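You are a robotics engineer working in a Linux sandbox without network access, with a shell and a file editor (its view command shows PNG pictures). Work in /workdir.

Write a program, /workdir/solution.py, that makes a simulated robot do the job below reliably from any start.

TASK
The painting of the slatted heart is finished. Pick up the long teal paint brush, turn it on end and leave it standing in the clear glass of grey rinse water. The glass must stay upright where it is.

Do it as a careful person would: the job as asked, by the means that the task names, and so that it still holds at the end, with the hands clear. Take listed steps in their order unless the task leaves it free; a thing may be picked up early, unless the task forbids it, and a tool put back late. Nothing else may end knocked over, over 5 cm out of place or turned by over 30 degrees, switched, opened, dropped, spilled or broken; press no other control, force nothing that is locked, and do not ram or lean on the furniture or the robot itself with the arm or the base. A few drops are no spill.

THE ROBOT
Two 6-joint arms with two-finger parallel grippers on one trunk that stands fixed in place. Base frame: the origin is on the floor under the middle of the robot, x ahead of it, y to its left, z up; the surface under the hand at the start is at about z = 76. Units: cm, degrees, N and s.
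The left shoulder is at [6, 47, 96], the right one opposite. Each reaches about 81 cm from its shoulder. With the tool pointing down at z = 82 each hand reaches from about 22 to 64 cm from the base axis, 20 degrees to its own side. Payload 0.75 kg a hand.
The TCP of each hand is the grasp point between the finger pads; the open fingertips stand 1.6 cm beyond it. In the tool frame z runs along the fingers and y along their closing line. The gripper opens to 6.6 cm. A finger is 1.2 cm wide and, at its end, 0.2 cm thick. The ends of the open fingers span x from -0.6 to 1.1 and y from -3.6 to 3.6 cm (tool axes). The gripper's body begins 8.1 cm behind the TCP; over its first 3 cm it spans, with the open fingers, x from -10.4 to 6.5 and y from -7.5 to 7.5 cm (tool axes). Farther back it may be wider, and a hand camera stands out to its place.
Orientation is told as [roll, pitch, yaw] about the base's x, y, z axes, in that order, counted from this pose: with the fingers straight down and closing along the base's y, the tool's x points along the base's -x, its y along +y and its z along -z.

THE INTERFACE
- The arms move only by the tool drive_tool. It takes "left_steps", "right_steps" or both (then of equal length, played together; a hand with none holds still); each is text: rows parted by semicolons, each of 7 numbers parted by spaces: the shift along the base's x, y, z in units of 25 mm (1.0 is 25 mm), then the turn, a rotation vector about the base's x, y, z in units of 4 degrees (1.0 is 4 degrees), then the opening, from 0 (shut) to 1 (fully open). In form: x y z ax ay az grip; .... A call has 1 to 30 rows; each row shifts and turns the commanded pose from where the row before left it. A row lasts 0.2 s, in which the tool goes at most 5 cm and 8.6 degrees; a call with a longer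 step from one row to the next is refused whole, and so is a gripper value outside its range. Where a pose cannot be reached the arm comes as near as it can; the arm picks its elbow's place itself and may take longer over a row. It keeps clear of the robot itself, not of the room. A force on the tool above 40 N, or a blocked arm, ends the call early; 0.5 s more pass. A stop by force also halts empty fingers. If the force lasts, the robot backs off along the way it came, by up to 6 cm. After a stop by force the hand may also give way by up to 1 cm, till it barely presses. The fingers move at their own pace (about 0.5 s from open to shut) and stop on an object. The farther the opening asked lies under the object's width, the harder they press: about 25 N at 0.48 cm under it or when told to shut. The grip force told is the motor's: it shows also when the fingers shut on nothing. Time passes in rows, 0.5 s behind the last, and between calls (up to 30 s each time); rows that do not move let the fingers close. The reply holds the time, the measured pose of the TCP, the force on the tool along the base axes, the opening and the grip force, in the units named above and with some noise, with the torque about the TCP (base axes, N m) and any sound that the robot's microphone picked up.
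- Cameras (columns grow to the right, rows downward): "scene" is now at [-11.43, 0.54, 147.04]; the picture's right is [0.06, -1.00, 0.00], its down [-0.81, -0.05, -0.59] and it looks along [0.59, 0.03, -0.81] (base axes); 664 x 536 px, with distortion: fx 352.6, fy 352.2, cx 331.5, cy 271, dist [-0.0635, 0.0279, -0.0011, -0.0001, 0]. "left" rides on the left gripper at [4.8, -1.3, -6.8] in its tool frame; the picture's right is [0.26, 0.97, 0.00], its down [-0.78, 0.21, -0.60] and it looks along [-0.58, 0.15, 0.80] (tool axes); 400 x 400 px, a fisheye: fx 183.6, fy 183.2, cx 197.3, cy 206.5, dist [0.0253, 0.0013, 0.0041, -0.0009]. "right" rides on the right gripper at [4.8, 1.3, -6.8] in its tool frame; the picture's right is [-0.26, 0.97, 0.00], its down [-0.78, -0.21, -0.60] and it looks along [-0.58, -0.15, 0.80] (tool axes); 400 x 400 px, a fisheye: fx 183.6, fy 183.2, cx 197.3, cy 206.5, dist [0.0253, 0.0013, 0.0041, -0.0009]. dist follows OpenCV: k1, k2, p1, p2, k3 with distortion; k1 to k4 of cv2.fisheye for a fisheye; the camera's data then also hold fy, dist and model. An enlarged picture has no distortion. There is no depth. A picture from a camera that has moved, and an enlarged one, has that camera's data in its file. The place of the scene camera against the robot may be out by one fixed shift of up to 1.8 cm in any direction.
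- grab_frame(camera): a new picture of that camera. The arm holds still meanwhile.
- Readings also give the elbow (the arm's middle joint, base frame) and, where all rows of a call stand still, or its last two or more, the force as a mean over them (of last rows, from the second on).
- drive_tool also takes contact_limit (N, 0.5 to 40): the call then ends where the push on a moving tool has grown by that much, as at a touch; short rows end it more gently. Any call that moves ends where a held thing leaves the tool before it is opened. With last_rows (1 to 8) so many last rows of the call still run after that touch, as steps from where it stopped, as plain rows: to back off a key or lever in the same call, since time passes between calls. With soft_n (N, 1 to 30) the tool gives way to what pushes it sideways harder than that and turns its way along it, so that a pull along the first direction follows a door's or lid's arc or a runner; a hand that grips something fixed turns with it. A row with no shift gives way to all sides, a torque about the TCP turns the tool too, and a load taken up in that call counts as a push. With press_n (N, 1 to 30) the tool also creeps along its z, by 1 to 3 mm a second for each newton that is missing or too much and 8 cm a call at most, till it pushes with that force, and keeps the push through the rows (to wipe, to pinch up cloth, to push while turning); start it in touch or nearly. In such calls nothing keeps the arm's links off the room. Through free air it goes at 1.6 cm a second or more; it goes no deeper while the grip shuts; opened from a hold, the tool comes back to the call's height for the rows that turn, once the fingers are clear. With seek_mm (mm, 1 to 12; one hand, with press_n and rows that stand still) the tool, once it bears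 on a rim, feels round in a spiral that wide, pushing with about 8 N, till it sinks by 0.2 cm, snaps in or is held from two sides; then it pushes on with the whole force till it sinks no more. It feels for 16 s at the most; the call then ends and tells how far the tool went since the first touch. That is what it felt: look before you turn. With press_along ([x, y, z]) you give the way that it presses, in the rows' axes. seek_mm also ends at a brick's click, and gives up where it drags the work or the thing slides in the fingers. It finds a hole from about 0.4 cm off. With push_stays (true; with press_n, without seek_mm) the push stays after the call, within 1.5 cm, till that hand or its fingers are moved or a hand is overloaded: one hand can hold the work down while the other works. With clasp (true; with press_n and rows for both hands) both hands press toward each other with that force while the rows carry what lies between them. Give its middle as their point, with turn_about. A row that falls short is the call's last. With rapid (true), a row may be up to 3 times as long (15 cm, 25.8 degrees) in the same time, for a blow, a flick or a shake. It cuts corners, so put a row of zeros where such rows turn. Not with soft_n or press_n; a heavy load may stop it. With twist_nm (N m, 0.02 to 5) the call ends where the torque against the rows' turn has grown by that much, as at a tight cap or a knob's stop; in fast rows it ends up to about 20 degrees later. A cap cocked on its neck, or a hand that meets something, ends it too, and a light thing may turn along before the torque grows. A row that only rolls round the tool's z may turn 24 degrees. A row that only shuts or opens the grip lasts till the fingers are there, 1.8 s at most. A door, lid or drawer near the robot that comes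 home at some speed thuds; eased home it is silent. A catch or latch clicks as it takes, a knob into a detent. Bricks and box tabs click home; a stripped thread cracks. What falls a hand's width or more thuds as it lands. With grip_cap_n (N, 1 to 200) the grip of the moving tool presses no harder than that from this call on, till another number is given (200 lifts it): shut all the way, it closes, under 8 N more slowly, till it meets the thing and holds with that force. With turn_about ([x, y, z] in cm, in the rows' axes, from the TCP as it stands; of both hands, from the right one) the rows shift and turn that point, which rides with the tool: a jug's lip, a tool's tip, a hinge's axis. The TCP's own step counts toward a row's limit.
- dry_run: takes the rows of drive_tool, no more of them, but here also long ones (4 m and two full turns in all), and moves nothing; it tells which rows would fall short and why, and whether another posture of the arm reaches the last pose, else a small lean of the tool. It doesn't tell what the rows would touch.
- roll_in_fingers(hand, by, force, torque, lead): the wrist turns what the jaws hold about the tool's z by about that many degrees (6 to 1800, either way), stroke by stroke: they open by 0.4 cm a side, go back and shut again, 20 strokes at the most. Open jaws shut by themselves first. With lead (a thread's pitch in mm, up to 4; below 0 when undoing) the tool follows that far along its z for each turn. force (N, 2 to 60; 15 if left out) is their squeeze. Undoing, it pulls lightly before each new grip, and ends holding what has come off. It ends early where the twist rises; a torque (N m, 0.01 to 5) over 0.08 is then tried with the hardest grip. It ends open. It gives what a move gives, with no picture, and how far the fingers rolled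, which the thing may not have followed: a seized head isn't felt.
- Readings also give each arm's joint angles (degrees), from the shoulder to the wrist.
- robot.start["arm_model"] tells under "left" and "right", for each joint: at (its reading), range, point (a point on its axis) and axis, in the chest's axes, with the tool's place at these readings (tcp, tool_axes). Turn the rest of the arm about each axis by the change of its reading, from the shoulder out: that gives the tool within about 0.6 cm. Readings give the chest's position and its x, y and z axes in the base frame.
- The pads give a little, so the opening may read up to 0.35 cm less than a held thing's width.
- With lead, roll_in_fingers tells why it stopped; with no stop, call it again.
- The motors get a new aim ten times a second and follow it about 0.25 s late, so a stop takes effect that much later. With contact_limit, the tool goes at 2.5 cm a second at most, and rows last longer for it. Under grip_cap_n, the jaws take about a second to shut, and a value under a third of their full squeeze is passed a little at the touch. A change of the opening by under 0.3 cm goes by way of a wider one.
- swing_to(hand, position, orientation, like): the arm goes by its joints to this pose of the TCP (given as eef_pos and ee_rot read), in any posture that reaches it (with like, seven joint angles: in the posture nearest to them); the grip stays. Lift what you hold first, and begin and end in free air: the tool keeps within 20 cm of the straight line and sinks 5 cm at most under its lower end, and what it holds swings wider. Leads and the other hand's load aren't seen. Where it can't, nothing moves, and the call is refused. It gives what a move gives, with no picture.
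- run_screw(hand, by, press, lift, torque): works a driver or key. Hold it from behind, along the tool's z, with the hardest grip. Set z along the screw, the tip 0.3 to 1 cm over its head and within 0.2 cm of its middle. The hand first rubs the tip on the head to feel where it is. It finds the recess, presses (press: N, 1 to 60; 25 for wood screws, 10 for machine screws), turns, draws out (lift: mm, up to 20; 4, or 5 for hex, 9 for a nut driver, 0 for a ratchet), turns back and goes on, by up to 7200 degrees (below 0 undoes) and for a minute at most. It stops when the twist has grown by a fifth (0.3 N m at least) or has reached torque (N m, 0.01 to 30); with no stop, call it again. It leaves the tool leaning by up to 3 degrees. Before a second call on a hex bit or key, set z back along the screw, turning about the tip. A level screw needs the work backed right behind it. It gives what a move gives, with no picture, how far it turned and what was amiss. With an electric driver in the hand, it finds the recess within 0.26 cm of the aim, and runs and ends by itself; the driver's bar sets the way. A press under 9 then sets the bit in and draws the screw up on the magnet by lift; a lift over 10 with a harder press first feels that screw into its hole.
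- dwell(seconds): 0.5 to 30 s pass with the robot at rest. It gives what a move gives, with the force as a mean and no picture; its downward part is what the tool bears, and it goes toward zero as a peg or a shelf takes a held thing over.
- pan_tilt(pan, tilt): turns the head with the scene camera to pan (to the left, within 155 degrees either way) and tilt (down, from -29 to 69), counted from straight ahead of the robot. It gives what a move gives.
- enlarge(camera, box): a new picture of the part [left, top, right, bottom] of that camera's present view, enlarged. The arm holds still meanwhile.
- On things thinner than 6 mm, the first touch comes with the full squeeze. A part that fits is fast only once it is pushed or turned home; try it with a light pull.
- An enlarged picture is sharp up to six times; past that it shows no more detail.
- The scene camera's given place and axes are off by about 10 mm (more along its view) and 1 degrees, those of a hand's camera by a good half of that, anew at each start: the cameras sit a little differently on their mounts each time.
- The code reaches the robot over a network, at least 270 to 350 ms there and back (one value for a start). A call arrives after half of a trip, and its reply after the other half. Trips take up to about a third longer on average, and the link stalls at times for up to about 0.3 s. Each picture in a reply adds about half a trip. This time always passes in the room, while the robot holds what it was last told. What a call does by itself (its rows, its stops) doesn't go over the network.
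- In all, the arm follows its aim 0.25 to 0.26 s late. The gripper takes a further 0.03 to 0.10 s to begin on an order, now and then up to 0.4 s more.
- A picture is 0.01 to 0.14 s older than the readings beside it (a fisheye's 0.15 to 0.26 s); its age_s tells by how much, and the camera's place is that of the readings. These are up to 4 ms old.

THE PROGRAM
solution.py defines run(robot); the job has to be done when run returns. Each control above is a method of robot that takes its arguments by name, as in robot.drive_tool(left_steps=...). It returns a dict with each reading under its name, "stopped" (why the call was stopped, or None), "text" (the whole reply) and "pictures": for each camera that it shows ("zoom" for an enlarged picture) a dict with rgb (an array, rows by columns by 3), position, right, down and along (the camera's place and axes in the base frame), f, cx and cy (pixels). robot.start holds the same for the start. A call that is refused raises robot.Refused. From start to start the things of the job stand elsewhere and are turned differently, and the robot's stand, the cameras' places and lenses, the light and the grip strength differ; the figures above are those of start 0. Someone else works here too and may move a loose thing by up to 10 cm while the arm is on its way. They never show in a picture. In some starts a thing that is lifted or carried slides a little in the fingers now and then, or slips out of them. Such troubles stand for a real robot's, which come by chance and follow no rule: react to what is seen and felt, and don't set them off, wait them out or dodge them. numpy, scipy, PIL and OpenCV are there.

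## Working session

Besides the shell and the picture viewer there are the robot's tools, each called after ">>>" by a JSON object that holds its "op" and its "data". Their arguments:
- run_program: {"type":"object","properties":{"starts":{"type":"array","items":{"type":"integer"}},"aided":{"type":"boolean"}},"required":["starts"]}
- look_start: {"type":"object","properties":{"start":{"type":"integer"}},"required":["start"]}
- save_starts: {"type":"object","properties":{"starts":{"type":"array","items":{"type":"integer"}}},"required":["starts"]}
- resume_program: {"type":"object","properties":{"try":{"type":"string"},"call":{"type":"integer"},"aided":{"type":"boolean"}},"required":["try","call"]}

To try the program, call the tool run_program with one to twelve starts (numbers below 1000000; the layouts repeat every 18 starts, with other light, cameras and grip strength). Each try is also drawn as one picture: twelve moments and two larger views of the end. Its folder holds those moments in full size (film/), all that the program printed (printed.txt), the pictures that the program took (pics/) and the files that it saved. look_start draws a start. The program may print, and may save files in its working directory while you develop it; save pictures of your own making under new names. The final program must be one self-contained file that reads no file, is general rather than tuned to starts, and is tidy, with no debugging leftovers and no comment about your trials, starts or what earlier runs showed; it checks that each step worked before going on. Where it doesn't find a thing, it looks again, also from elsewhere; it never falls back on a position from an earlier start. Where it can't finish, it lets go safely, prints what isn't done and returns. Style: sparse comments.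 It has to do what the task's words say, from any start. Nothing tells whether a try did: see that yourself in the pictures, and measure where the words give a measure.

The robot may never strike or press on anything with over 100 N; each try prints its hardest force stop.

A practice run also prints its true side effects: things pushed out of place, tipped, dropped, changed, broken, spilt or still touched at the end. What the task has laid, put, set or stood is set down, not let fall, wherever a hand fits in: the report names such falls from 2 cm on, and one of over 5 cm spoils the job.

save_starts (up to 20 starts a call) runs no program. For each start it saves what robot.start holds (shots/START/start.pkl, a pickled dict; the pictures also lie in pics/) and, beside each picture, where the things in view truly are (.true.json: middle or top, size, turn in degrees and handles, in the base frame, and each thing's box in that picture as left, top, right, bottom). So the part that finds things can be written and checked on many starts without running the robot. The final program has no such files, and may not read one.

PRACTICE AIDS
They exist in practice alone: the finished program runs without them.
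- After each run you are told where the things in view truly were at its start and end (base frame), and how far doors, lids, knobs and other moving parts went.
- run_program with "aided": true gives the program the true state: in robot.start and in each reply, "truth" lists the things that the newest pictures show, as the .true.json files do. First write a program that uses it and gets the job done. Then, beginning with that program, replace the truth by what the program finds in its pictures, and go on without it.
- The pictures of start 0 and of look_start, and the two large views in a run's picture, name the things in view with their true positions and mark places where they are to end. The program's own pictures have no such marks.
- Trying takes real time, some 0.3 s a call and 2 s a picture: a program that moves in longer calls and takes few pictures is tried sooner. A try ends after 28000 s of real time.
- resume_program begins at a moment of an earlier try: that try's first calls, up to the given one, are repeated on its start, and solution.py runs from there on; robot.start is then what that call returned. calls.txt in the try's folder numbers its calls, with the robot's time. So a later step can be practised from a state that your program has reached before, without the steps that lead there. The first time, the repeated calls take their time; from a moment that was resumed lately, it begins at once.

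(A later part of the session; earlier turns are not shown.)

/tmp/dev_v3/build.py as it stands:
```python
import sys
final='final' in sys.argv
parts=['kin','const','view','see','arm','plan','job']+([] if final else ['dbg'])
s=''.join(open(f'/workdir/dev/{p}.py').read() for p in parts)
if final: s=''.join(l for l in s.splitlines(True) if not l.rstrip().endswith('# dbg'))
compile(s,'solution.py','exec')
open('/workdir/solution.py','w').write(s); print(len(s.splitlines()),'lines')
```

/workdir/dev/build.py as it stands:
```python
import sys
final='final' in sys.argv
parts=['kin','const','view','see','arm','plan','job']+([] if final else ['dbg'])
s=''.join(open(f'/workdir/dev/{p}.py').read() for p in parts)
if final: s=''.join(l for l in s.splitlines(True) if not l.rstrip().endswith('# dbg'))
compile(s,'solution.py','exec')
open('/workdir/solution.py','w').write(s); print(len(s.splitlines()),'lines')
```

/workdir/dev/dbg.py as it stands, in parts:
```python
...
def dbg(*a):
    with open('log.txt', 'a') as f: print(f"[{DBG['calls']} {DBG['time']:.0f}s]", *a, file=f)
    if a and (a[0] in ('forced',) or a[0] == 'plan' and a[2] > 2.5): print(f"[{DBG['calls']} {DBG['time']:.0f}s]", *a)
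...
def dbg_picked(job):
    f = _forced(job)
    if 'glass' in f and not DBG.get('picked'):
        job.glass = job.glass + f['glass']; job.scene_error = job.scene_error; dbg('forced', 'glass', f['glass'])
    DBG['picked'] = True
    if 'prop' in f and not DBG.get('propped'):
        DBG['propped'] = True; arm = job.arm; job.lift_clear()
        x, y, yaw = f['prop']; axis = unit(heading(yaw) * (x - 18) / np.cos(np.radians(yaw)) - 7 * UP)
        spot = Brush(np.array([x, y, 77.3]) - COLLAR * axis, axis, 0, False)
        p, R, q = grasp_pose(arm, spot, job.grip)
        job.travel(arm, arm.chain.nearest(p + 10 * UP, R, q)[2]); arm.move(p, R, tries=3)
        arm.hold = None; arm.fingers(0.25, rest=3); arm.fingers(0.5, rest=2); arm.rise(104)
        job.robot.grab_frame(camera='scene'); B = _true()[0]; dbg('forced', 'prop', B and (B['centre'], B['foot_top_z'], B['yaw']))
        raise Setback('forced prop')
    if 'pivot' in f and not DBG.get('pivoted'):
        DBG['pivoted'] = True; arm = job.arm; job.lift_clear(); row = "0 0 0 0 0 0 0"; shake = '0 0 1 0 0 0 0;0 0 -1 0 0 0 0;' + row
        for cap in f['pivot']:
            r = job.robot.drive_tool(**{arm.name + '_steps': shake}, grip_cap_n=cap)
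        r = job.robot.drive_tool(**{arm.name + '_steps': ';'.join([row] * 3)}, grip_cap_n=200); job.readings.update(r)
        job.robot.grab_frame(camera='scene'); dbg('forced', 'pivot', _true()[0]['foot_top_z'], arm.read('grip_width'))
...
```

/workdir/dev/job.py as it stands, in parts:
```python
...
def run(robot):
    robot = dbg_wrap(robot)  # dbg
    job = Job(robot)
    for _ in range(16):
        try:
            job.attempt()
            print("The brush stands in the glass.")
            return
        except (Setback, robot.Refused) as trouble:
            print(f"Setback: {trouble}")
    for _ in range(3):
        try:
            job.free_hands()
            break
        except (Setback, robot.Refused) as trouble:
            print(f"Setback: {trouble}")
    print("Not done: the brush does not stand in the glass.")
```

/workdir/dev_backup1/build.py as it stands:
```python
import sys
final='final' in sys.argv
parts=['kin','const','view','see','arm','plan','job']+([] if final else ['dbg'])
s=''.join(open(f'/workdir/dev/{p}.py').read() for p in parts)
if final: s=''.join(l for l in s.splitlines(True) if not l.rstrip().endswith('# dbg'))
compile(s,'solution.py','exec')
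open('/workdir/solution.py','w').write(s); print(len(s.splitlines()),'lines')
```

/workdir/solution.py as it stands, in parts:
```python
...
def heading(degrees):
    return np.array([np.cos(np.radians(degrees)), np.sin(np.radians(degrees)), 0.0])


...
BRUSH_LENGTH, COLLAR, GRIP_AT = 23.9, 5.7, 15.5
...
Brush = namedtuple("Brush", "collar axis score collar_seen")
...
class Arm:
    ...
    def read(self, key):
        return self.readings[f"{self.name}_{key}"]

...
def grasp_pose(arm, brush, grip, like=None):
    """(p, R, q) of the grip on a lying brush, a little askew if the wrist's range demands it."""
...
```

```bash
cd /workdir && for s in 9 13 5 11 17; do echo == $s; grep -A200 "forced prop" runs/048_start$s/log.txt | grep -E "survey|hand look|touch|lay|plan" | cut -c1-190 | head -14;  grep -A200 "forced prop" runs/048_start$s/log.txt | grep -A5 -m1 "touch" | cut -c1-170 | tail -3; done; echo; cut -c1-200 runs/048_start2/log.txt | grep -vE "travel|table view" | sed -n 14,62p
```

```text
== 9
[48 102s] survey brush [26.28 16.49 76.4 ] -46 18.8 glass [52.61 32.73 85.1 ] depth 41.2 ([24.5, 14.3, 80.3], -35.0) [52.0, 31.6, 80.6]
[48 102s] plan ('left', Grip(pitch=0, roll=0, length=6.7), np.False_) 9.3
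[51 116s] hand look [24.3  15.14 76.4 ] -33.0 score 13.4 True lateral 1.24 ([24.5, 14.3, 80.3], -35.0)
[54 119s] hand look [24.48 15.23 76.4 ] -32.9 score 13.4 True lateral -0.29 ([24.6, 14.3, 80.3], -35.0)
[59 126s] touch 0.11
[61 127s] hand look [24.09 14.98 76.4 ] -30.8 score 13.4 True lateral 0.12 ([24.6, 14.3, 80.3], -35.0)
[66 137s] lay [40.02  5.82 76.4 ] [0.71 0.71 0.  ] [ 37.3   41.41  60.63  -0.05  77.96 -97.73]
[74 156s] touch 0.08
[81 172s] survey brush [37.88  5.29 76.4 ] 44 20.8 glass [50.58 31.12 85.1 ] depth 39.2 ([39.5, 5.8, 76.4], 45.0) [52.0, 31.6, 80.6]
[81 172s] plan ('left', Grip(pitch=0, roll=0, length=15.5), np.True_) 1.0
[83 181s] hand look [39.34  7.32 76.4 ] 44.9 score 19.3 True lateral 0.17 ([39.5, 5.8, 76.4], 45.0)
[86 184s] hand look [39.59  7.26 76.4 ] 45.1 score 18.2 True lateral 0.19 ([39.5, 5.8, 76.4], 45.0)
[92 193s] touch 0.15
[94 194s] hand look [39.69  7.04 76.4 ] 45.3 score 16.8 False lateral 0.3 ([39.5, 5.8, 76.4], 45.0)
[62 129s]    mv left [28.56 12.49 77.72] lag [-0.33  0.05 -0.34] [ 1.  1. -0.] F [-1.1, -0.9, 0.8] w 1.64 0.1 [57, 30, 105, 0, 45, -156] 
[63 131s]    mv left [28.58 12.56 77.71] lag [-0.31  0.12 -0.35] [ 1.  1. -0.] F [-0.9, -1.2, 1.3] w 0.4 31.4 [57, 30, 105, 0, 46, -156] 
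[64 133s]    mv left [28.24 13.12 81.38] lag [-0.65  0.68 -1.68] [ 3.  2. -0.] F [-1.1, 1.2, -9.3] w 0.4 31.0 [57, 26, 104, 0, 53, -156] 
== 13
[34 68s] survey brush [ 25.3  -18.12  76.4 ] 55 19.8 glass [37.29  8.95 85.1 ] depth 40.7 ([24.0, -17.3, 80.2], 44.0) [37.8, 8.9, 80.6]
[34 68s] plan ('right', Grip(pitch=0, roll=0, length=6.7), np.False_) 9.3
[37 81s] hand look [ 22.61 -16.21  76.4 ] 38.7 score 13.4 True lateral -1.97 ([24.0, -17.3, 80.2], 44.0)
[40 84s] hand look [ 22.75 -16.79  76.4 ] 39.3 score 13.4 True lateral 0.55 ([24.0, -17.3, 80.2], 44.0)
[46 92s] touch 0.03
[48 94s] hand look [ 22.59 -17.14  76.4 ] 38.7 score 13.4 True lateral 0.4 ([24.0, -17.3, 80.2], 44.0)
[53 103s] lay [ 39.88 -12.18  76.4 ] [-0.71  0.71  0.  ] [ 59.91  34.06  73.83   0.05  72.09 104.84]
[61 128s] touch 0.02
[68 139s] survey brush [ 37.15 -11.07  76.4 ] 138 19.0 glass [35.21 10.01 85.1 ] depth 38.7 ([39.5, -12.2, 76.4], 139.0) [37.8, 8.9, 80.6]
[68 139s] plan ('right', Grip(pitch=0, roll=0, length=15.5), np.True_) 1.1
[70 145s] hand look [ 39.27 -11.56  76.4 ] 135.6 score 19.4 True lateral 1.69 ([39.5, -12.2, 76.4], 139.0)
[73 149s] hand look [ 39.52 -11.78  76.4 ] 135.8 score 17.0 True lateral -0.13 ([39.5, -12.2, 76.4], 139.0)
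[80 158s] touch 0.05
[82 159s] hand look [ 38.32 -10.69  76.4 ] 135.7 score 15.3 False lateral -0.05 ([39.5, -12.2, 76.4], 139.0)
[49 95s]    mv right [ 26.57 -13.42  77.62] lag [-0.21 -0.07  0.21] [-1.  0.  0.] F [3.1, 7.0, 6.7] w 1.59 0.0 [58, 28, 110, 0, 42, -161] 
[50 96s]    mv right [ 26.54 -13.41  77.63] lag [-0.24 -0.06  0.22] [-1.  0.  0.] F [0.7, 3.1, 4.4] w 0.44 33.1 [59, 28, 110, 0, 42, -161] 
[51 98s]    mv right [ 26.14 -14.15  81.13] lag [-0.64 -0.8  -1.28] [-3.  1.  0.] F [-1.7, -1.0, -9.3] w 0.45 32.3 [59, 23, 110, 0, 50, -160] 
== 5
[32 62s] survey brush [ 25.05 -15.18  76.4 ] -19 14.8 glass [37.13  6.81 85.1 ] depth 41.2 ([24.3, -13.5, 80.6], -20.0) [37.3, 8.2, 80.6]
[32 62s] plan ('right', Grip(pitch=0, roll=0, length=6.7), np.False_) 8.6
[34 72s] hand look [ 23.89 -14.4   76.4 ] -22.1 score 13.4 True lateral -0.72 ([24.3, -13.5, 80.6], -20.0)
[37 75s] hand look [ 23.84 -14.01  76.4 ] -22.9 score 13.4 True lateral -0.11 ([24.3, -13.5, 80.6], -20.0)
[43 84s] touch -0.02
[45 85s] hand look [ 23.62 -13.32  76.4 ] -25.4 score 13.2 True lateral -0.34 ([24.3, -13.5, 80.6], -20.0)
[50 94s] lay [ 40.38 -11.82  76.4 ] [-0.71 -0.71  0.  ] [ 45.86  10.98 111.32   0.    57.74   0.8 ]
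[58 114s] touch -0.04
[65 127s] survey brush [ 38.64 -11.49  76.4 ] -135 20.1 glass [35.99  8.16 85.1 ] depth 39.7 ([39.9, -11.6, 76.4], -136.0) [37.3, 8.2, 80.6]
[65 127s] plan ('right', Grip(pitch=0, roll=0, length=15.5), np.True_) 0.9
[67 132s] hand look [ 39.33 -11.95  76.4 ] -136.1 score 20.8 True lateral -0.62 ([39.9, -11.6, 76.4], -136.0)
[70 136s] hand look [ 39.27 -11.81  76.4 ] -136.0 score 17.5 True lateral 0.08 ([39.9, -11.6, 76.4], -136.0)
[77 145s] touch -0.05
[79 147s] hand look [ 38.68 -12.27  76.4 ] -135.6 score 16.6 False lateral 0.3 ([39.9, -11.6, 76.4], -136.0)
[46 86s]    mv right [ 28.53 -16.13  77.58] lag [ 0.03 -0.06  0.55] [-1.  1.  0.] F [-0.6, -2.3, 3.8] w 1.54 0.0 [54, 26, 113, 0, 41, -103] 
[47 88s]    mv right [ 28.5  -16.12  77.57] lag [-0.   -0.05  0.54] [-1.  1. -0.] F [2.0, 4.1, 6.2] w 0.4 33.1 [54, 26, 113, 0, 41, -103] 
[48 89s]    mv right [ 27.89 -16.89  80.92] lag [-0.61 -0.82 -1.11] [-2.  3. -0.] F [-0.5, -2.8, -10.2] w 0.4 32.8 [54, 22, 112, 0, 49, -103] 
== 11
[35 64s] survey brush [22.37 -8.11 76.4 ] -62 17.2 glass [39.2   9.53 85.1 ] depth 38.7 ([22.1, -7.5, 80.5], -54.0) [40.7, 10.3, 80.6]
[35 64s] plan ('right', Grip(pitch=-12, roll=-13, length=6.7), np.False_) 11.6
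[37 72s] hand look [22.83 -8.68 76.4 ] -53.2 score 13.4 True lateral -1.43 ([22.1, -7.5, 80.5], -54.0)
[40 76s] hand look [21.59 -7.84 76.4 ] -50.9 score 13.4 True lateral 0.15 ([22.1, -7.4, 80.4], -54.0)
[48 87s] touch -0.23
[50 88s] hand look [20.49 -6.28 76.4 ] -50.0 score 13.4 True lateral -0.2 ([22.2, -7.4, 80.4], -54.0)
[56 99s] lay [ 37.88 -12.18  76.4 ] [-0.71  0.71  0.  ] [ 66.72  35.33  72.5  -11.39  76.9  114.72]
[64 120s] touch 0.09
[71 132s] survey brush [ 34.78 -13.36  76.4 ] 132 20.2 glass [38.28  9.35 85.1 ] depth 38.7 ([36.9, -12.2, 76.4], 132.0) [40.7, 10.3, 80.6]
[71 132s] plan ('right', Grip(pitch=0, roll=0, length=15.5), np.True_) 1.1
[73 137s] hand look [ 37.37 -13.64  76.4 ] 134.3 score 20.6 True lateral 2.47 ([36.9, -12.2, 76.4], 132.0)
[76 141s] hand look [ 36.81 -13.07  76.4 ] 134.7 score 16.9 True lateral -0.1 ([36.9, -12.2, 76.4], 132.0)
[84 151s] touch -0.09
[86 153s] hand look [ 37.82 -13.78  76.4 ] 135.1 score 16.7 False lateral 0.2 ([36.9, -12.2, 76.4], 132.0)
[51 90s]    mv right [ 25.41 -12.01  77.7 ] lag [-0.04 -0.17  0.68] [-0.  1. -0.] F [2.6, 1.9, 4.5] w 1.57 0.1 [54, 33, 101, 18, 56, -85] 
[52 91s]    mv right [ 25.44 -11.99  77.66] lag [-0.01 -0.15  0.94] [-0.  1. -0.] F [1.4, -1.1, 10.3] w 1.48 0.1 [54, 33, 101, 18, 56, -85] 
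[53 92s]    mv right [ 25.45 -12.    77.57] lag [-0.   -0.16  0.85] [-0.  1.  0.] F [-4.5, -8.8, 8.0] w 0.58 22.4 [54, 34, 101, 18, 56, -85] 
== 17
[34 80s] survey brush [ 26.09 -10.24  76.4 ] 36 17.7 glass [36.9  30.16 85.1 ] depth 38.7 ([24.0, -9.1, 80.6], 27.0) [35.5, 29.5, 80.6]
[34 80s] plan ('right', Grip(pitch=0, roll=0, length=6.7), np.False_) 8.6
[37 93s] hand look [ 24.06 -10.66  76.4 ] 25.4 score 13.4 True lateral 0.13 ([24.1, -9.1, 80.6], 27.0)
[40 96s] hand look [ 23.9  -10.13  76.4 ] 22.8 score 13.4 True lateral -0.25 ([24.1, -9.1, 80.6], 27.0)
[46 105s] touch -0.04
[48 107s] hand look [23.07 -9.74 76.4 ] 20.6 score 13.1 True lateral -0.48 ([24.1, -9.1, 80.6], 27.0)
[53 117s] lay [37.7   0.25 76.4 ] [-0. -1.  0.] [ 47.81  28.15  84.01  -0.03  67.87 -42.24]
[62 138s] touch -0.05
[69 153s] survey brush [35.58  1.2  76.4 ] -89 17.9 glass [34.39 30.82 85.1 ] depth 38.7 ([37.2, 0.6, 76.4], -90.0) [35.5, 29.5, 80.6]
[69 153s] plan ('left', Grip(pitch=0, roll=0, length=15.5), np.True_) 1.8
[71 162s] hand look [37.49  0.05 76.4 ] -92.4 score 18.9 True lateral -2.32 ([37.2, 0.6, 76.4], -90.0)
[74 166s] hand look [37.37  0.29 76.4 ] -92.7 score 18.1 True lateral 0.22 ([37.2, 0.6, 76.4], -90.0)
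[83 178s] touch -0.19
[85 179s] hand look [37.09 -0.62 76.4 ] -92.9 score 16.0 False lateral 0.2 ([37.2, 0.6, 76.4], -90.0)
[49 109s]    mv right [28.49 -8.22 77.55] lag [-0.18 -0.13  0.45] [-2.  0. -0.] F [0.1, -1.2, 1.1] w 1.57 0.1 [60, 35, 95, 0, 50, -143] 
[50 110s]    mv right [28.52 -8.29 77.53] lag [-0.15 -0.2   0.43] [-2.  0. -0.] F [5.6, 6.5, 4.1] w 0.36 29.2 [60, 35, 95, 0, 50, -143] 
[51 112s]    mv right [28.09 -8.95 80.77] lag [-0.58 -0.86 -1.33] [-4.  1. -0.] F [-1.3, -3.3, -9.1] w 0.36 29.7 [60, 32, 95, 0, 56, -143] 

[14 27s]    mv right [ 38.8  -16.56  78.1 ] lag [-0.19 -0.01  0.65] [-1.  1.  0.] F [1.6, 1.9, 6.1] w 3.31 0.0 [43, 34, 96, 0, 50, -143] 
[15 28s]    mv right [ 38.79 -16.6   77.69] lag [-0.2  -0.05  0.59] [-1.  1.  0.] F [0.7, 1.1, 5.6] w 3.31 0.0 [43, 35, 96, 0, 50, -143] 
[16 30s]    mv right [ 38.79 -16.6   77.64] lag [-0.2  -0.05  0.89] [-1.  1.  0.] F [-2.0, -1.6, 13.9] w 3.31 0.7 [43, 35, 96, 0, 49, -143] 
[16 30s] touch 0.03
[17 31s]    mv right [ 38.79 -16.59  77.6 ] lag [-0.2  -0.04  0.25] [-1.  1.  0.] F [-1.2, -1.9, 4.6] w 3.3 0.9 [43, 35, 96, 0, 50, -143] 
[18 31s] hand look [ 42.25 -16.23  76.4 ] 5.8 score 16.8 False lateral -0.01 ([42.7, -15.9, 76.4], 4.0)
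[19 33s]    mv right [ 38.79 -16.65  77.62] lag [-0.2  -0.1   0.27] [-1.  1.  0.] F [2.7, 2.7, 5.1] w 1.6 0.1 [43, 35, 96, 0, 50, -143] 
[20 34s]    mv right [ 38.81 -16.72  77.62] lag [-0.18 -0.17  0.27] [-2.  1.  0.] F [-0.7, -1.6, 5.4] w 0.62 21.0 [43, 35, 96, 0, 50, -143] 
[21 36s]    mv right [ 38.27 -17.2   80.78] lag [-0.72 -0.65 -1.57] [-3.  3.  0.] F [0.3, 0.0, -9.3] w 0.62 20.5 [43, 31, 95, 0, 56, -143] 
[22 37s]    mv right [ 43.54 -16.84  85.99] lag [-0.45 -0.29  0.14] [-1.  1.  0.] F [-13.2, -9.4, -0.3] w 0.0 16.0 [39, 32, 82, 0, 66, -147] 
[23 39s]    mv right [ 43.56 -16.83  86.04] lag [-0.43 -0.28  0.19] [-1.  1.  0.] F [-5.9, -3.8, -1.4] w 2.61 0.1 [39, 32, 82, 0, 66, -147] 
[24 42s]    mv right [ 44.02 -16.46 105.2 ] lag [ 0.03  0.09 -0.8 ] [-2.  2.  0.] F [-10.6, -9.4, -9.3] w 2.61 0.1 [39, 29, 49, 0, 103, -147] 
[25 44s]    mv right [ 44.   -16.41 105.29] lag [ 0.01  0.14 -0.71] [-2.  2.  0.] F [0.1, 0.6, -0.9] w 6.59 0.1 [39, 29, 49, 0, 103, -147] 
[26 52s]    mv right [ 33.75 -38.69 105.96] lag [ 0.18  0.15 -0.04] [1. 1. 1.] F [12.4, 5.2, 5.9] w 6.59 0.1 [16, -12, 103, 1, 90, 5] 
[27 53s]    mv right [ 33.17 -39.96 105.98] lag [ 0.17  0.04 -0.02] [0. 1. 0.] F [12.7, 4.2, 4.6] w 6.59 0.1 [14, -14, 106, 1, 90, 14] 
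[28 53s] survey brush [ 44.25 -15.88  76.4 ] 1 21.0 glass [39.32 11.91 85.1 ] depth 45.7 ([44.4, -15.4, 76.4], 1.0) [40.0, 12.7, 80.6]
[28 53s] plan ('right', Grip(pitch=0, roll=7, length=15.5), np.True_) 1.4
[29 63s]    mv right [ 40.15 -17.13  92.26] lag [-0.31 -0.26  0.14] [-2.  2. -0.] F [-11.4, -9.1, -0.5] w 4.6 0.0 [39, 21, 88, 5, 70, -138] 
[30 64s]    mv right [ 40.41 -16.44  91.74] lag [-0.29 -0.37  0.1 ] [-2.  2. -1.] F [-10.7, -9.9, 0.7] w 4.6 0.1 [39, 22, 87, 5, 69, -143] 
[31 64s] hand look [ 43.79 -15.69  76.4 ] 2.8 score 21.0 True lateral -0.47 ([44.4, -15.4, 76.4], 1.0)
[32 66s]    mv right [ 40.59 -15.71  84.3 ] lag [ 0.04 -0.06  0.58] [-1.  1. -0.] F [3.2, 0.9, 6.4] w 3.98 0.0 [40, 28, 94, 7, 54, -147] 
[33 67s]    mv right [ 40.22 -15.96  83.81] lag [ 0.01 -0.    0.56] [-1.  1. -0.] F [2.4, 1.0, 5.1] w 3.98 0.1 [40, 28, 95, 7, 53, -147] 
[34 67s] hand look [ 44.08 -15.7   76.4 ] 2.8 score 17.7 True lateral 0.09 ([44.4, -15.4, 76.4], 1.0)
[35 69s]    mv right [ 40.29 -15.95  80.16] lag [-0.25  0.07  0.5 ] [-1.  1.  0.] F [-1.2, -0.1, 6.0] w 3.28 0.1 [40, 32, 95, 8, 49, -148] 
[36 70s]    mv right [ 40.4  -15.97  78.9 ] lag [-0.14  0.05  0.48] [-1.  1. -0.] F [0.7, 0.8, 5.4] w 3.28 0.0 [40, 34, 95, 8, 47, -148] 
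[37 72s]    mv right [ 40.41 -15.96  78.58] lag [-0.13  0.06  0.51] [-1.  1. -0.] F [-0.1, -0.4, 4.7] w 3.28 0.1 [40, 34, 95, 8, 47, -148] 
[38 73s]    mv right [ 40.39 -15.97  78.24] lag [-0.15  0.05  0.52] [-1.  1. -0.] F [-0.1, 0.2, 4.9] w 3.28 0.0 [40, 35, 95, 8, 46, -149] 
[39 74s]    mv right [ 40.41 -15.97  77.98] lag [-0.13  0.05  0.61] [-1.  1.  0.] F [1.2, 3.0, 5.8] w 3.28 0.1 [40, 35, 95, 8, 46, -149] 
[40 75s]    mv right [ 40.4  -15.97  77.79] lag [-0.14  0.05  0.77] [-1.  1. -0.] F [2.8, 2.5, 11.5] w 3.32 0.4 [40, 35, 96, 8, 46, -149] 
[40 75s] touch -0.03
[41 76s]    mv right [ 40.4  -15.98  77.78] lag [-0.14  0.04  0.16] [-1.  1. -0.] F [-0.4, 1.6, 3.2] w 3.25 0.0 [40, 35, 96, 8, 46, -149] 
[42 76s] hand look [ 43.78 -15.61  76.4 ] 2.8 score 16.8 False lateral -0.05 ([44.4, -15.4, 76.4], 1.0)
[43 78s]    mv right [ 40.38 -16.02  77.77] lag [-0.16  0.    0.15] [-1.  1. -0.] F [2.9, 2.8, 3.2] w 1.58 0.1 [40, 35, 96, 8, 46, -149] 
[44 80s]    mv right [ 40.38 -16.06  77.74] lag [-0.16 -0.04  0.28] [-1.  1. -0.] F [3.9, 2.5, 4.3] w 1.58 0.0 [40, 35, 96, 8, 46, -149] 
[45 81s]    mv right [ 40.37 -16.07  77.72] lag [-0.17 -0.05  0.26] [-1.  1. -0.] F [0.3, -1.2, 3.7] w 0.62 20.9 [40, 35, 96, 8, 46, -149] 
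[46 83s]    mv right [ 39.74 -16.45  80.82] lag [-0.8  -0.43 -1.64] [-3.  3.  0.] F [-0.4, -0.3, -8.7] w 0.64 21.0 [40, 32, 95, 8, 52, -148] 
[47 84s]    mv right [ 40.71 -16.47  81.72] lag [-0.83 -0.45 -1.44] [-2.  3. -0.] F [-2.6, -1.8, -8.4] w 0.77 0.2 [39, 32, 93, 8, 54, -148] 
[48 85s]    mv right [ 40.87 -16.44  82.24] lag [ -0.67  -0.42 -23.36] [-2.  3.  0.] F [-0.4, -0.3, 3.4] w 0.0 16.2 [39, 31, 92, 7, 55, -148] stopped in row 2 (right hand): the held thing left the too
[49 86s]    mv right [ 40.85 -16.36  82.11] lag [-0.02  0.08 -0.13] [ 0. -0. -0.] F [5.5, 3.3, 3.8] w 2.59 0.0 [39, 31, 93, 8, 54, -148] 
[50 90s]    mv right [ 41.26 -15.97 104.54] lag [ 0.39  0.47 -1.46] [-0.  1.  0.] F [-4.0, -2.5, -7.8] w 2.59 0.1 [39, 22, 63, 6, 94, -144] 
[51 91s]    mv right [ 41.24 -16.05 104.62] lag [ 0.37  0.39 -1.38] [-1.  1. -0.] F [-10.3, -7.7, -7.1] w 6.61 0.0 [39, 22, 63, 6, 95, -143] 
[52 98s]    mv right [ 33.52 -39.04 105.73] lag [ 0.31  0.37 -0.27] [-1.  2.  1.] F [13.0, 4.3, 6.9] w 6.61 0.1 [16, -12, 104, 0, 91, 11] 
[53 100s]    mv right [ 33.3  -39.67 105.69] lag [ 0.3   0.33 -0.31] [-1.  2.  0.] F [12.5, 4.7, 5.9] w 6.61 0.2 [15, -13, 104, -1, 91, 15] 
[54 100s] survey brush [ 43.7  -15.94  76.4 ] 2 20.9 glass [39.15 11.98 85.1 ] depth 45.7 ([44.1, -15.6, 76.4], 2.0) [40.0, 12.7, 80.6]
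[54 100s] plan ('right', Grip(pitch=0, roll=7, length=15.5), np.True_) 1.4
[55 109s]    mv right [ 39.81 -17.17  92.04] lag [-0.12 -0.19 -0.08] [-0. -0. -1.] F [-11.9, -10.6, 0.4] w 4.59 0.0 [39, 19, 91, 6, 66, -138] 
[56 110s]    mv right [ 40.05 -16.36  91.57] lag [-0.11 -0.17 -0.07] [-0. -0. -1.] F [-11.3, -9.1, 0.1] w 4.59 0.1 [40, 21, 90, 6, 65, -144] 
[57 110s] hand look [ 43.55 -15.78  76.4 ] 3.9 score 21.0 True lateral -0.19 ([44.1, -15.6, 76.4], 2.0)
[58 112s]    mv right [ 40.33 -15.95  84.25] lag [0.21 0.05 0.36] [ 0. -1. -0.] F [1.6, 0.8, 6.1] w 4.01 0.1 [40, 27, 95, 7, 53, -149] 
```

View /workdir/runs/048_start11/film.png

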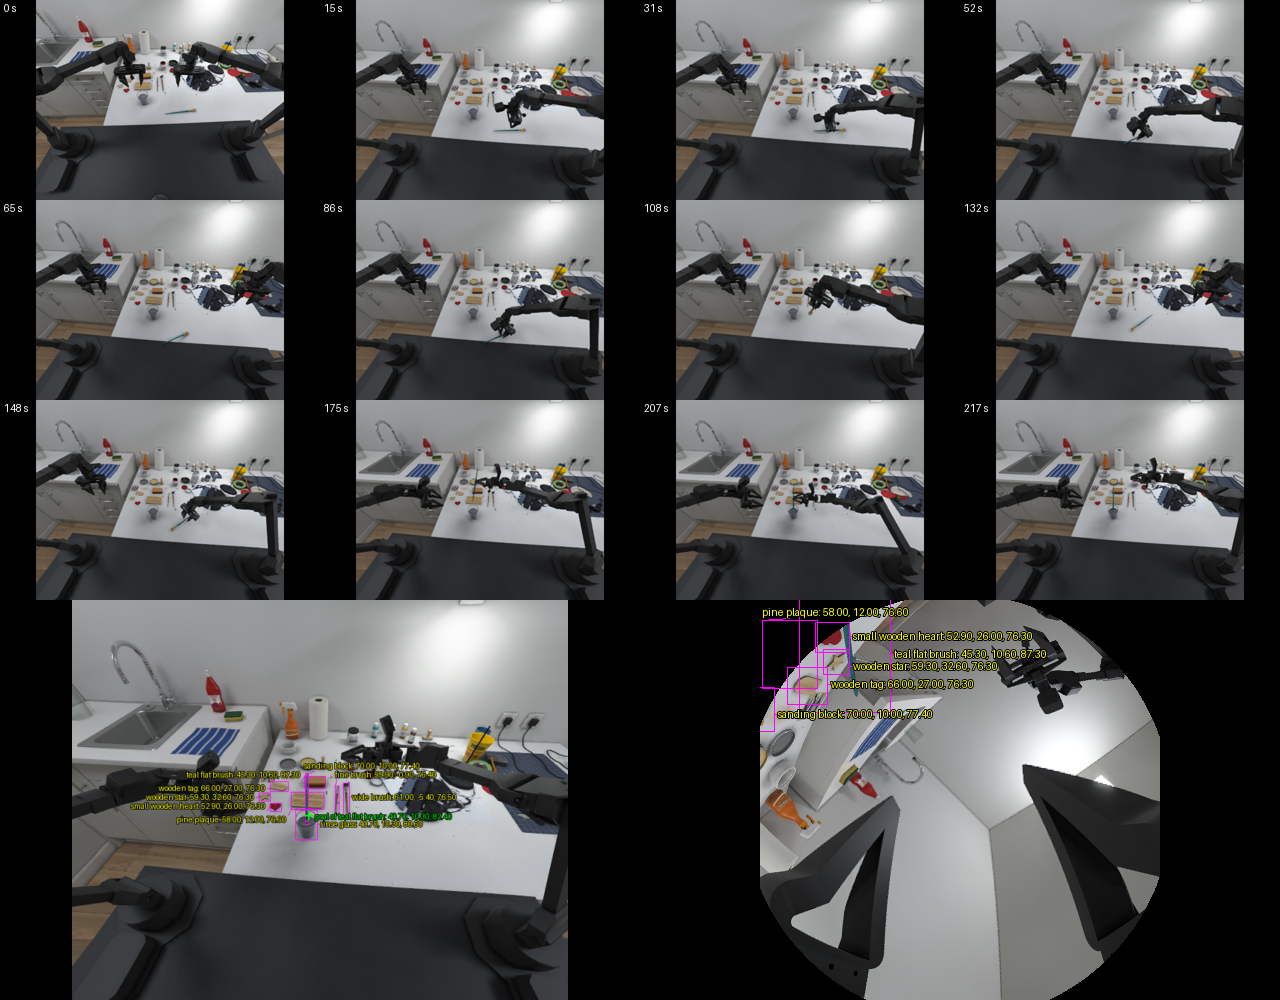

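```bash
cd /workdir && python3 - <<'E'
import re
p='dev/dbg.py'; s=open(p).read()
s=s.replace("""        p, R, q = grasp_pose(arm, spot, job.grip)
        job.travel""","""        if f.get('flat'): axis = heading(yaw); spot = Brush(np.array([x, y, 76.7]) - COLLAR * axis, axis, 0, False)
        p, R, q = grasp_pose(arm, spot, job.grip)
        job.travel""")
s=re.sub(r"FORCE = \{.*?\}\}\n","""FORCE = {(40.0, 12.7): {'prop': (42, -10, 25), 'flat': 1}, (45.7, 16.6): {'prop': (40, -14, -40), 'flat': 1},
         (41.2, 13.2): {'prop': (38, -8, 55), 'flat': 1}, (43.2, 2.2): {'prop': (42, -20, -10), 'flat': 1}}
""",s,flags=re.S)
open(p,'w').write(s)
E
python3 dev/build.py && sed -i 's/for _ in range(16):/for _ in range(7):/' solution.py
```

```text
1343 lines
```

>>> {"op": "run_program", "data": {"starts": [20,0,1,14], "aided": true}}

```text
start 20: the program ran to its end; ended at 160 s after 89 calls; force stops 0; side effects: none; picture: runs/049_start20/film.png
truly, at the start (base frame, cm): teal flat brush middle [42.7, -15.9, 76.4], turned 4.0 degrees; rinse glass middle [40.0, 12.7, 80.6], turned 31.0 degrees
truly, at the end (base frame, cm): teal flat brush middle [44.4, 11.9, 87.2], turned 164.0 degrees; rinse glass middle [40.0, 12.7, 80.6], turned 31.0 degrees; small wooden heart middle [62.9, 46.0, 76.3], turned -80.0 degrees; pine plaque middle [68.0, 32.0, 76.6], turned -90.0 degrees
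[29 55s] forced prop ([30.5, -14.6, 76.4], [75.5, 77.4], 24.0)
Setback: forced prop
The brush stands in the glass.

start 0: the program ran to its end; ended at 171 s after 92 calls; force stops 0; side effects: none; picture: runs/049_start0/film.png
truly, at the start (base frame, cm): teal flat brush middle [50.6, -24.2, 76.4], turned 92.0 degrees; rinse glass middle [45.7, 16.6, 80.6], turned -152.0 degrees
truly, at the end (base frame, cm): teal flat brush middle [50.2, 17.6, 87.3], turned -167.0 degrees; rinse glass middle [45.7, 16.6, 80.6], turned -152.0 degrees; small wooden heart middle [62.9, 36.0, 76.3], turned -80.0 degrees; pine plaque middle [68.0, 22.0, 76.6], turned -90.0 degrees; fine brush middle [69.9, 9.1, 76.4], turned -2.0 degrees; wide brush middle [71.0, 4.6, 76.5], turned 2.0 degrees; wooden star middle [69.3, 42.6, 76.3], turned -70.0 degrees; wooden tag middle [76.0, 37.0, 76.3], turned -102.0 degrees; sanding block middle [80.0, 20.0, 77.4], turned -85.0 degrees; white paint lid middle [83.4, -10.3, 76.6], turned -90.0 degrees
[4 8s] plan ('right', Grip(pitch=12, roll=0, length=15.5), np.True_) 2.9
[27 59s] forced prop ([30.5, -4.3, 76.4], [75.3, 77.6], -33.0)
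Setback: forced prop
The brush stands in the glass.

start 1: the program ran to its end; ended at 152 s after 86 calls; force stops 0; side effects: none; picture: runs/049_start1/film.png
truly, at the start (base frame, cm): teal flat brush middle [38.0, -10.4, 76.4], turned 139.0 degrees; rinse glass middle [41.2, 13.2, 80.6], turned -104.0 degrees
truly, at the end (base frame, cm): teal flat brush middle [45.3, 14.0, 86.8], turned -168.0 degrees; rinse glass middle [41.2, 13.2, 80.6], turned -104.0 degrees; small wooden heart middle [62.9, 36.0, 76.3], turned -80.0 degrees; fine brush middle [69.9, 9.1, 76.4], turned -2.0 degrees; pine plaque middle [68.0, 22.0, 76.6], turned -90.0 degrees; wide brush middle [71.0, 4.6, 76.5], turned 2.0 degrees; wooden star middle [69.3, 42.6, 76.3], turned -70.0 degrees
[29 54s] forced prop ([30.2, -18.2, 76.4], [75.5, 77.4], 63.0)
Setback: forced prop
The brush stands in the glass.

start 14: the program ran to its end; ended at 135 s after 77 calls; force stops 0; side effects: none; picture: runs/049_start14/film.png
truly, at the start (base frame, cm): teal flat brush middle [52.0, -8.8, 76.4], turned -91.0 degrees; rinse glass middle [43.2, 2.2, 80.6], turned -178.0 degrees
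truly, at the end (base frame, cm): teal flat brush middle [45.9, -1.1, 86.9], turned 137.0 degrees; rinse glass middle [43.2, 2.2, 80.6], turned -178.0 degrees; pine plaque middle [68.0, 22.0, 76.6], turned -90.0 degrees; small wooden heart middle [62.9, 36.0, 76.3], turned -80.0 degrees; fine brush middle [69.9, 9.1, 76.4], turned -2.0 degrees; wooden star middle [69.3, 42.6, 76.3], turned -70.0 degrees; wide brush middle [71.0, 4.6, 76.5], turned 2.0 degrees; sanding block middle [80.0, 20.0, 77.4], turned -85.0 degrees; wooden tag middle [76.0, 37.0, 76.3], turned -102.0 degrees
[4 8s] plan ('right', Grip(pitch=-12, roll=0, length=15.5), np.True_) 3.4
Setback: right arm: stopped in row 7 (right hand): the held thing left the tool; the commanded pose is now the measured one
[28 52s] plan ('right', Grip(pitch=-12, roll=7, length=15.5), np.True_) 4.6
The brush stands in the glass.
```

```bash
cd /workdir && for s in 20 0 1; do echo == $s; grep -A200 "forced prop" runs/049_start$s/log.txt | grep -E "survey|hand look|touch|lay|plan|measure" | cut -c1-210 | head -9;  grep -A200 "forced prop" runs/049_start$s/log.txt | grep -A7 -m1 "touch" | cut -c1-170 | tail -6; done; grep -E "mv|survey" runs/049_start14/log.txt | cut -c1-170 | sed -n 14,26p
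```

```text
== 20
[34 68s] survey brush [ 31.21 -14.47  76.4 ] 23 19.0 glass [40.69 12.34 85.1 ] depth 47.2 ([30.5, -14.6, 76.4], 24.0) [40.0, 12.7, 80.6]
[34 68s] plan ('right', Grip(pitch=0, roll=0, length=15.5), np.True_) 1.1
[37 80s] hand look [ 30.74 -14.49  76.4 ] 25.2 score 21.0 True lateral -0.27 ([30.5, -14.6, 76.4], 24.0)
[40 84s] hand look [ 31.07 -14.35  76.4 ] 25.2 score 17.7 True lateral 0.06 ([30.5, -14.6, 76.4], 24.0)
[47 93s] no touch -0.722627037337034
[49 94s] hand look [ 30.65 -14.47  76.4 ] 25.3 score 16.8 False lateral -0.13 ([30.5, -14.6, 76.4], 24.0)
[61 119s] measure tip [-1.43 -0.68  5.97] axis [-0.41  0.13 -0.9 ] hold [1.   0.04 0.02] 15.68 G [40.26 13.92 85.2 ] centre err [-0.07 -0.04 -0.22] foot [90.8, 113.3] glass [40.0, 12.7, 80.6] 0
[65 125s] measure tip [-1.21  0.34  1.51] axis [-0.41  0.13 -0.9 ] hold [1.   0.04 0.02] 15.73 G [40.26 13.91 85.12] centre err [ 0.02 -0.04 -0.22] foot [86.3, 108.8] glass [40.0, 12.7, 80.6] 0
[69 131s] measure tip [-1.13  0.29 -2.61] axis [-0.41  0.13 -0.9 ] hold [1.   0.04 0.01] 15.77 G [40.27 13.89 85.12] centre err [-0.07 -0.02 -0.09] foot [82.1, 104.7] glass [40.0, 12.7, 80.6] 0
[49 94s] hand look [ 30.65 -14.47  76.4 ] 25.3 score 16.8 False lateral -0.13 ([30.5, -14.6, 76.4], 24.0)
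[50 96s]    mv right [ 27.6  -16.09  76.87] lag [-0.15 -0.17 -0.11] [-2.  1.  0.] F [3.8, 5.8, -1.0] w 1.55 0.1 [55, 27, 114, 0, 40, -150] 
[51 98s]    mv right [ 27.53 -16.17  76.88] lag [-0.22 -0.25 -0.1 ] [-2.  1.  0.] F [-1.8, -3.6, -0.5] w 0.45 32.9 [55, 27, 114, 0, 40, -150] 
[52 99s]    mv right [ 27.27 -16.51  80.82] lag [-0.48 -0.59 -1.16] [-3.  2.  0.] F [-0.3, -1.1, -10.2] w 0.45 33.1 [55, 21, 113, 0, 48, -150] 
[53 102s]    mv right [ 39.42 -15.97  90.42] lag [-0.33 -0.05  0.04] [-1.  1.  0.] F [-12.0, -10.4, -2.1] w 0.45 33.1 [43, 24, 86, 0, 70, -162] 
[54 104s]    mv right [ 39.82 -15.61 104.05] lag [ 0.07  0.31 -1.55] [-2.  2.  0.] F [-2.2, -2.7, -8.2] w 0.45 32.7 [43, 23, 62, 0, 97, -162] 
== 0
[31 68s] survey brush [31.03 -3.98 76.4 ] -33 20.8 glass [46.72 17.67 85.1 ] depth 46.2 ([30.5, -4.3, 76.4], -33.0) [45.7, 16.6, 80.6]
[31 68s] plan ('left', Grip(pitch=0, roll=0, length=15.5), np.True_) 1.1
[34 80s] hand look [31.46 -2.46 76.4 ] -32.7 score 21.0 True lateral -1.11 ([30.5, -4.3, 76.4], -33.0)
[37 83s] hand look [31.18 -2.87 76.4 ] -33.1 score 18.2 True lateral 0.4 ([30.5, -4.3, 76.4], -33.0)
[44 92s] no touch -0.8095500618605342
[46 94s] hand look [30.84 -3.16 76.4 ] -33.5 score 16.8 False lateral 0.63 ([30.5, -4.3, 76.4], -33.0)
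[59 119s] measure tip [0.38 3.38 5.64] axis [-0.34 -0.07 -0.94] hold [ 1.    0.04 -0.  ] 15.93 G [45.84 15.24 85.33] centre err [-0.3  -0.42 -0.24] foot [90.7, 113.8] glass [45.7, 16.6, 80.6] 0
[63 127s] measure tip [-1.23 -0.14  5.7 ] axis [-0.41 -0.08 -0.91] hold [1.   0.02 0.01] 16.23 G [45.41 15.   85.26] centre err [-0.07 -0.23 -0.47] foot [90.8, 113.4] glass [45.7, 16.6, 80.6] 0
[67 132s] measure tip [-0.75 -0.2   1.29] axis [-0.39 -0.08 -0.92] hold [ 1.    0.02 -0.  ] 16.42 G [45.34 14.95 85.19] centre err [-0.06 -0.18 -0.36] foot [86.4, 109.1] glass [45.7, 16.6, 80.6] 0
[46 94s] hand look [30.84 -3.16 76.4 ] -33.5 score 16.8 False lateral 0.63 ([30.5, -4.3, 76.4], -33.0)
[47 96s]    mv left [28.23 -0.72 76.7 ] lag [-0.21  0.35 -0.22] [ 2.  0. -0.] F [2.8, -7.1, -0.7] w 1.61 0.1 [65, 49, 70, 0, 62, -148] 
[48 97s]    mv left [28.21 -0.62 76.62] lag [-0.23  0.45 -0.3 ] [ 2.  1. -0.] F [5.5, -11.2, 1.4] w 0.37 25.4 [65, 49, 70, 0, 62, -148] 
[49 99s]    mv left [27.88 -0.04 79.74] lag [-0.56  1.03 -2.18] [ 4.  1. -0.] F [-1.6, 4.7, -8.5] w 0.37 25.2 [65, 46, 69, 0, 68, -148] 
[50 101s]    mv left [40.15 -1.05 90.81] lag [-0.23 -0.07  0.52] [ 1. -0. -0.] F [-4.5, 5.8, 3.0] w 0.37 25.3 [55, 63, 14, 0, 102, -158] 
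[51 104s]    mv left [ 38.89   1.02 101.73] lag [-0.01 -0.04 -2.54] [ 4.  2. -0.] F [0.5, -2.2, -6.9] w 0.37 25.2 [54, 53, 13, 0, 110, -158] 
== 1
[33 62s] survey brush [ 29.16 -17.69  76.4 ] 62 16.1 glass [39.39 12.91 85.1 ] depth 45.2 ([30.2, -18.2, 76.4], 63.0) [41.2, 13.2, 80.6]
[33 62s] plan ('right', Grip(pitch=0, roll=7, length=15.5), np.True_) 2.2
[35 69s] hand look [ 29.91 -17.09  76.4 ] 62.7 score 19.1 True lateral 0.41 ([30.2, -18.2, 76.4], 63.0)
[38 73s] hand look [ 30.07 -17.23  76.4 ] 62.8 score 17.6 True lateral 0.24 ([30.2, -18.2, 76.4], 63.0)
[44 82s] touch 0.05
[46 83s] hand look [ 30.53 -16.59  76.4 ] 63.1 score 16.3 False lateral 0.05 ([30.2, -18.2, 76.4], 63.0)
[60 112s] measure tip [-2.28  0.39  6.43] axis [-0.39  0.04 -0.92] hold [ 1.    0.   -0.06] 15.29 G [41.33 12.47 84.98] centre err [-0.08  0.26 -0.19] foot [91.2, 114.1] glass [41.2, 13.2, 80.6] 0
[65 119s] measure tip [-1.12  0.05  1.65] axis [-0.4   0.04 -0.92] hold [ 1.    0.   -0.06] 15.1 G [41.35 12.52 85.01] centre err [-0.13  0.22 -0.11] foot [86.4, 109.2] glass [41.2, 13.2, 80.6] 0
[69 124s] measure tip [-0.88  0.17 -2.49] axis [-0.4   0.03 -0.92] hold [ 1.   -0.   -0.06] 15.05 G [41.33 12.6  85.08] centre err [-0.03  0.09 -0.13] foot [82.3, 105.1] glass [41.2, 13.2, 80.6] 0
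[46 83s] hand look [ 30.53 -16.59  76.4 ] 63.1 score 16.3 False lateral 0.05 ([30.2, -18.2, 76.4], 63.0)
[47 85s]    mv right [ 28.58 -20.67  77.86] lag [-0.08 -0.1   0.66] [-1. -0. -0.] F [0.3, -1.0, 1.9] w 1.56 0.0 [46, 23, 120, 10, 40, 155] 
[48 86s]    mv right [ 28.55 -20.69  77.84] lag [-0.11 -0.12  0.8 ] [-1. -0.  0.] F [-1.1, -0.4, 4.0] w 1.56 0.1 [46, 23, 120, 10, 40, 155] 
[49 87s]    mv right [ 28.58 -20.71  77.82] lag [-0.08 -0.14  0.78] [-1. -0. -0.] F [0.1, -1.1, 6.1] w 0.67 20.0 [46, 23, 120, 10, 40, 155] 
[50 89s]    mv right [ 28.11 -21.2   81.5 ] lag [-0.55 -0.63 -0.54] [-3.  1.  0.] F [-1.7, -0.6, -10.0] w 0.68 20.0 [46, 17, 119, 9, 49, 157] 
[51 91s]    mv right [ 40.19 -20.61  90.74] lag [-0.47 -0.04  0.3 ] [-2.  0. -0.] F [-12.9, -7.8, -0.7] w 0.68 20.0 [35, 22, 90, 6, 72, 150] 
[17 32s]    mv right [52.34 -6.6  77.87] lag [-0.18 -0.06  0.72] [0. 1. 0.] F [11.0, 7.0, 11.4] w 3.34 1.5 [38, 63, 40, 10, 69, -55] 
[18 34s]    mv right [52.33 -6.59 77.88] lag [-0.19 -0.05  0.13] [0. 1. 0.] F [-12.3, -9.9, 5.5] w 3.32 1.3 [38, 63, 40, 10, 69, -55] 
[20 35s]    mv right [52.28 -6.59 77.85] lag [-0.24 -0.05  0.1 ] [0. 2. 0.] F [-8.3, -5.2, 4.0] w 1.63 0.1 [38, 63, 40, 10, 69, -55] 
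[21 36s]    mv right [52.29 -6.57 77.81] lag [-0.23 -0.03  0.06] [0. 2. 0.] F [-24.6, -19.5, 4.8] w 0.64 33.0 [38, 63, 40, 10, 69, -55] 
[22 38s]    mv right [51.63 -7.07 79.62] lag [-0.89 -0.53 -3.13] [-1.  4.  0.] F [-0.6, 1.2, -8.8] w 0.64 33.3 [38, 62, 38, 10, 75, -54] 
[23 41s]    mv right [52.15 -6.83 91.1 ] lag [  1.56   1.24 -13.24] [-5.  7.  1.] F [3.4, 2.0, 6.0] w 0.02 24.7 [38, 59, 23, 9, 91, -51] stopped in row 7 (right hand): th
[24 42s]    mv right [52.15 -6.85 90.92] lag [ 0.   -0.02 -0.18] [-0.  0. -0.] F [3.9, 2.3, 6.0] w 2.6 0.0 [38, 59, 23, 9, 90, -51] 
[25 45s]    mv right [ 50.58  -8.05 102.1 ] lag [ 0.37  0.29 -2.62] [-1.  2.  0.] F [23.8, 19.2, 6.4] w 2.6 0.2 [38, 47, 25, 10, 95, -50] 
[26 47s]    mv right [ 50.58  -8.06 101.97] lag [ 0.37  0.28 -2.75] [-1.  2.  0.] F [12.7, 9.3, 8.7] w 6.6 0.0 [38, 47, 25, 10, 94, -50] 
[27 52s]    mv right [ 33.15 -39.74 105.72] lag [ 0.15  0.26 -0.28] [-1.  1.  1.] F [12.7, 3.2, 5.3] w 6.6 0.0 [15, -14, 105, 0, 90, 14] 
[28 52s] survey brush [51.81 -9.4  76.4 ] -91 16.0 glass [43.19  1.19 85.1 ] depth 46.2 ([51.7, -8.5, 76.4], -91.0) [43.2, 2.2, 80.6]
[29 62s]    mv right [51.22 -6.9  90.98] lag [-0.13 -0.46 -0.49] [-1.  1. -0.] F [-19.9, -17.7, -2.7] w 4.57 0.1 [40, 46, 48, 4, 72, -50] 
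[31 65s]    mv right [51.85 -5.68 84.59] lag [ 0.18 -0.18  0.13] [-0. -0. -0.] F [2.6, 0.6, 4.8] w 4.0 0.0 [40, 52, 49, 5, 65, -52] 
```

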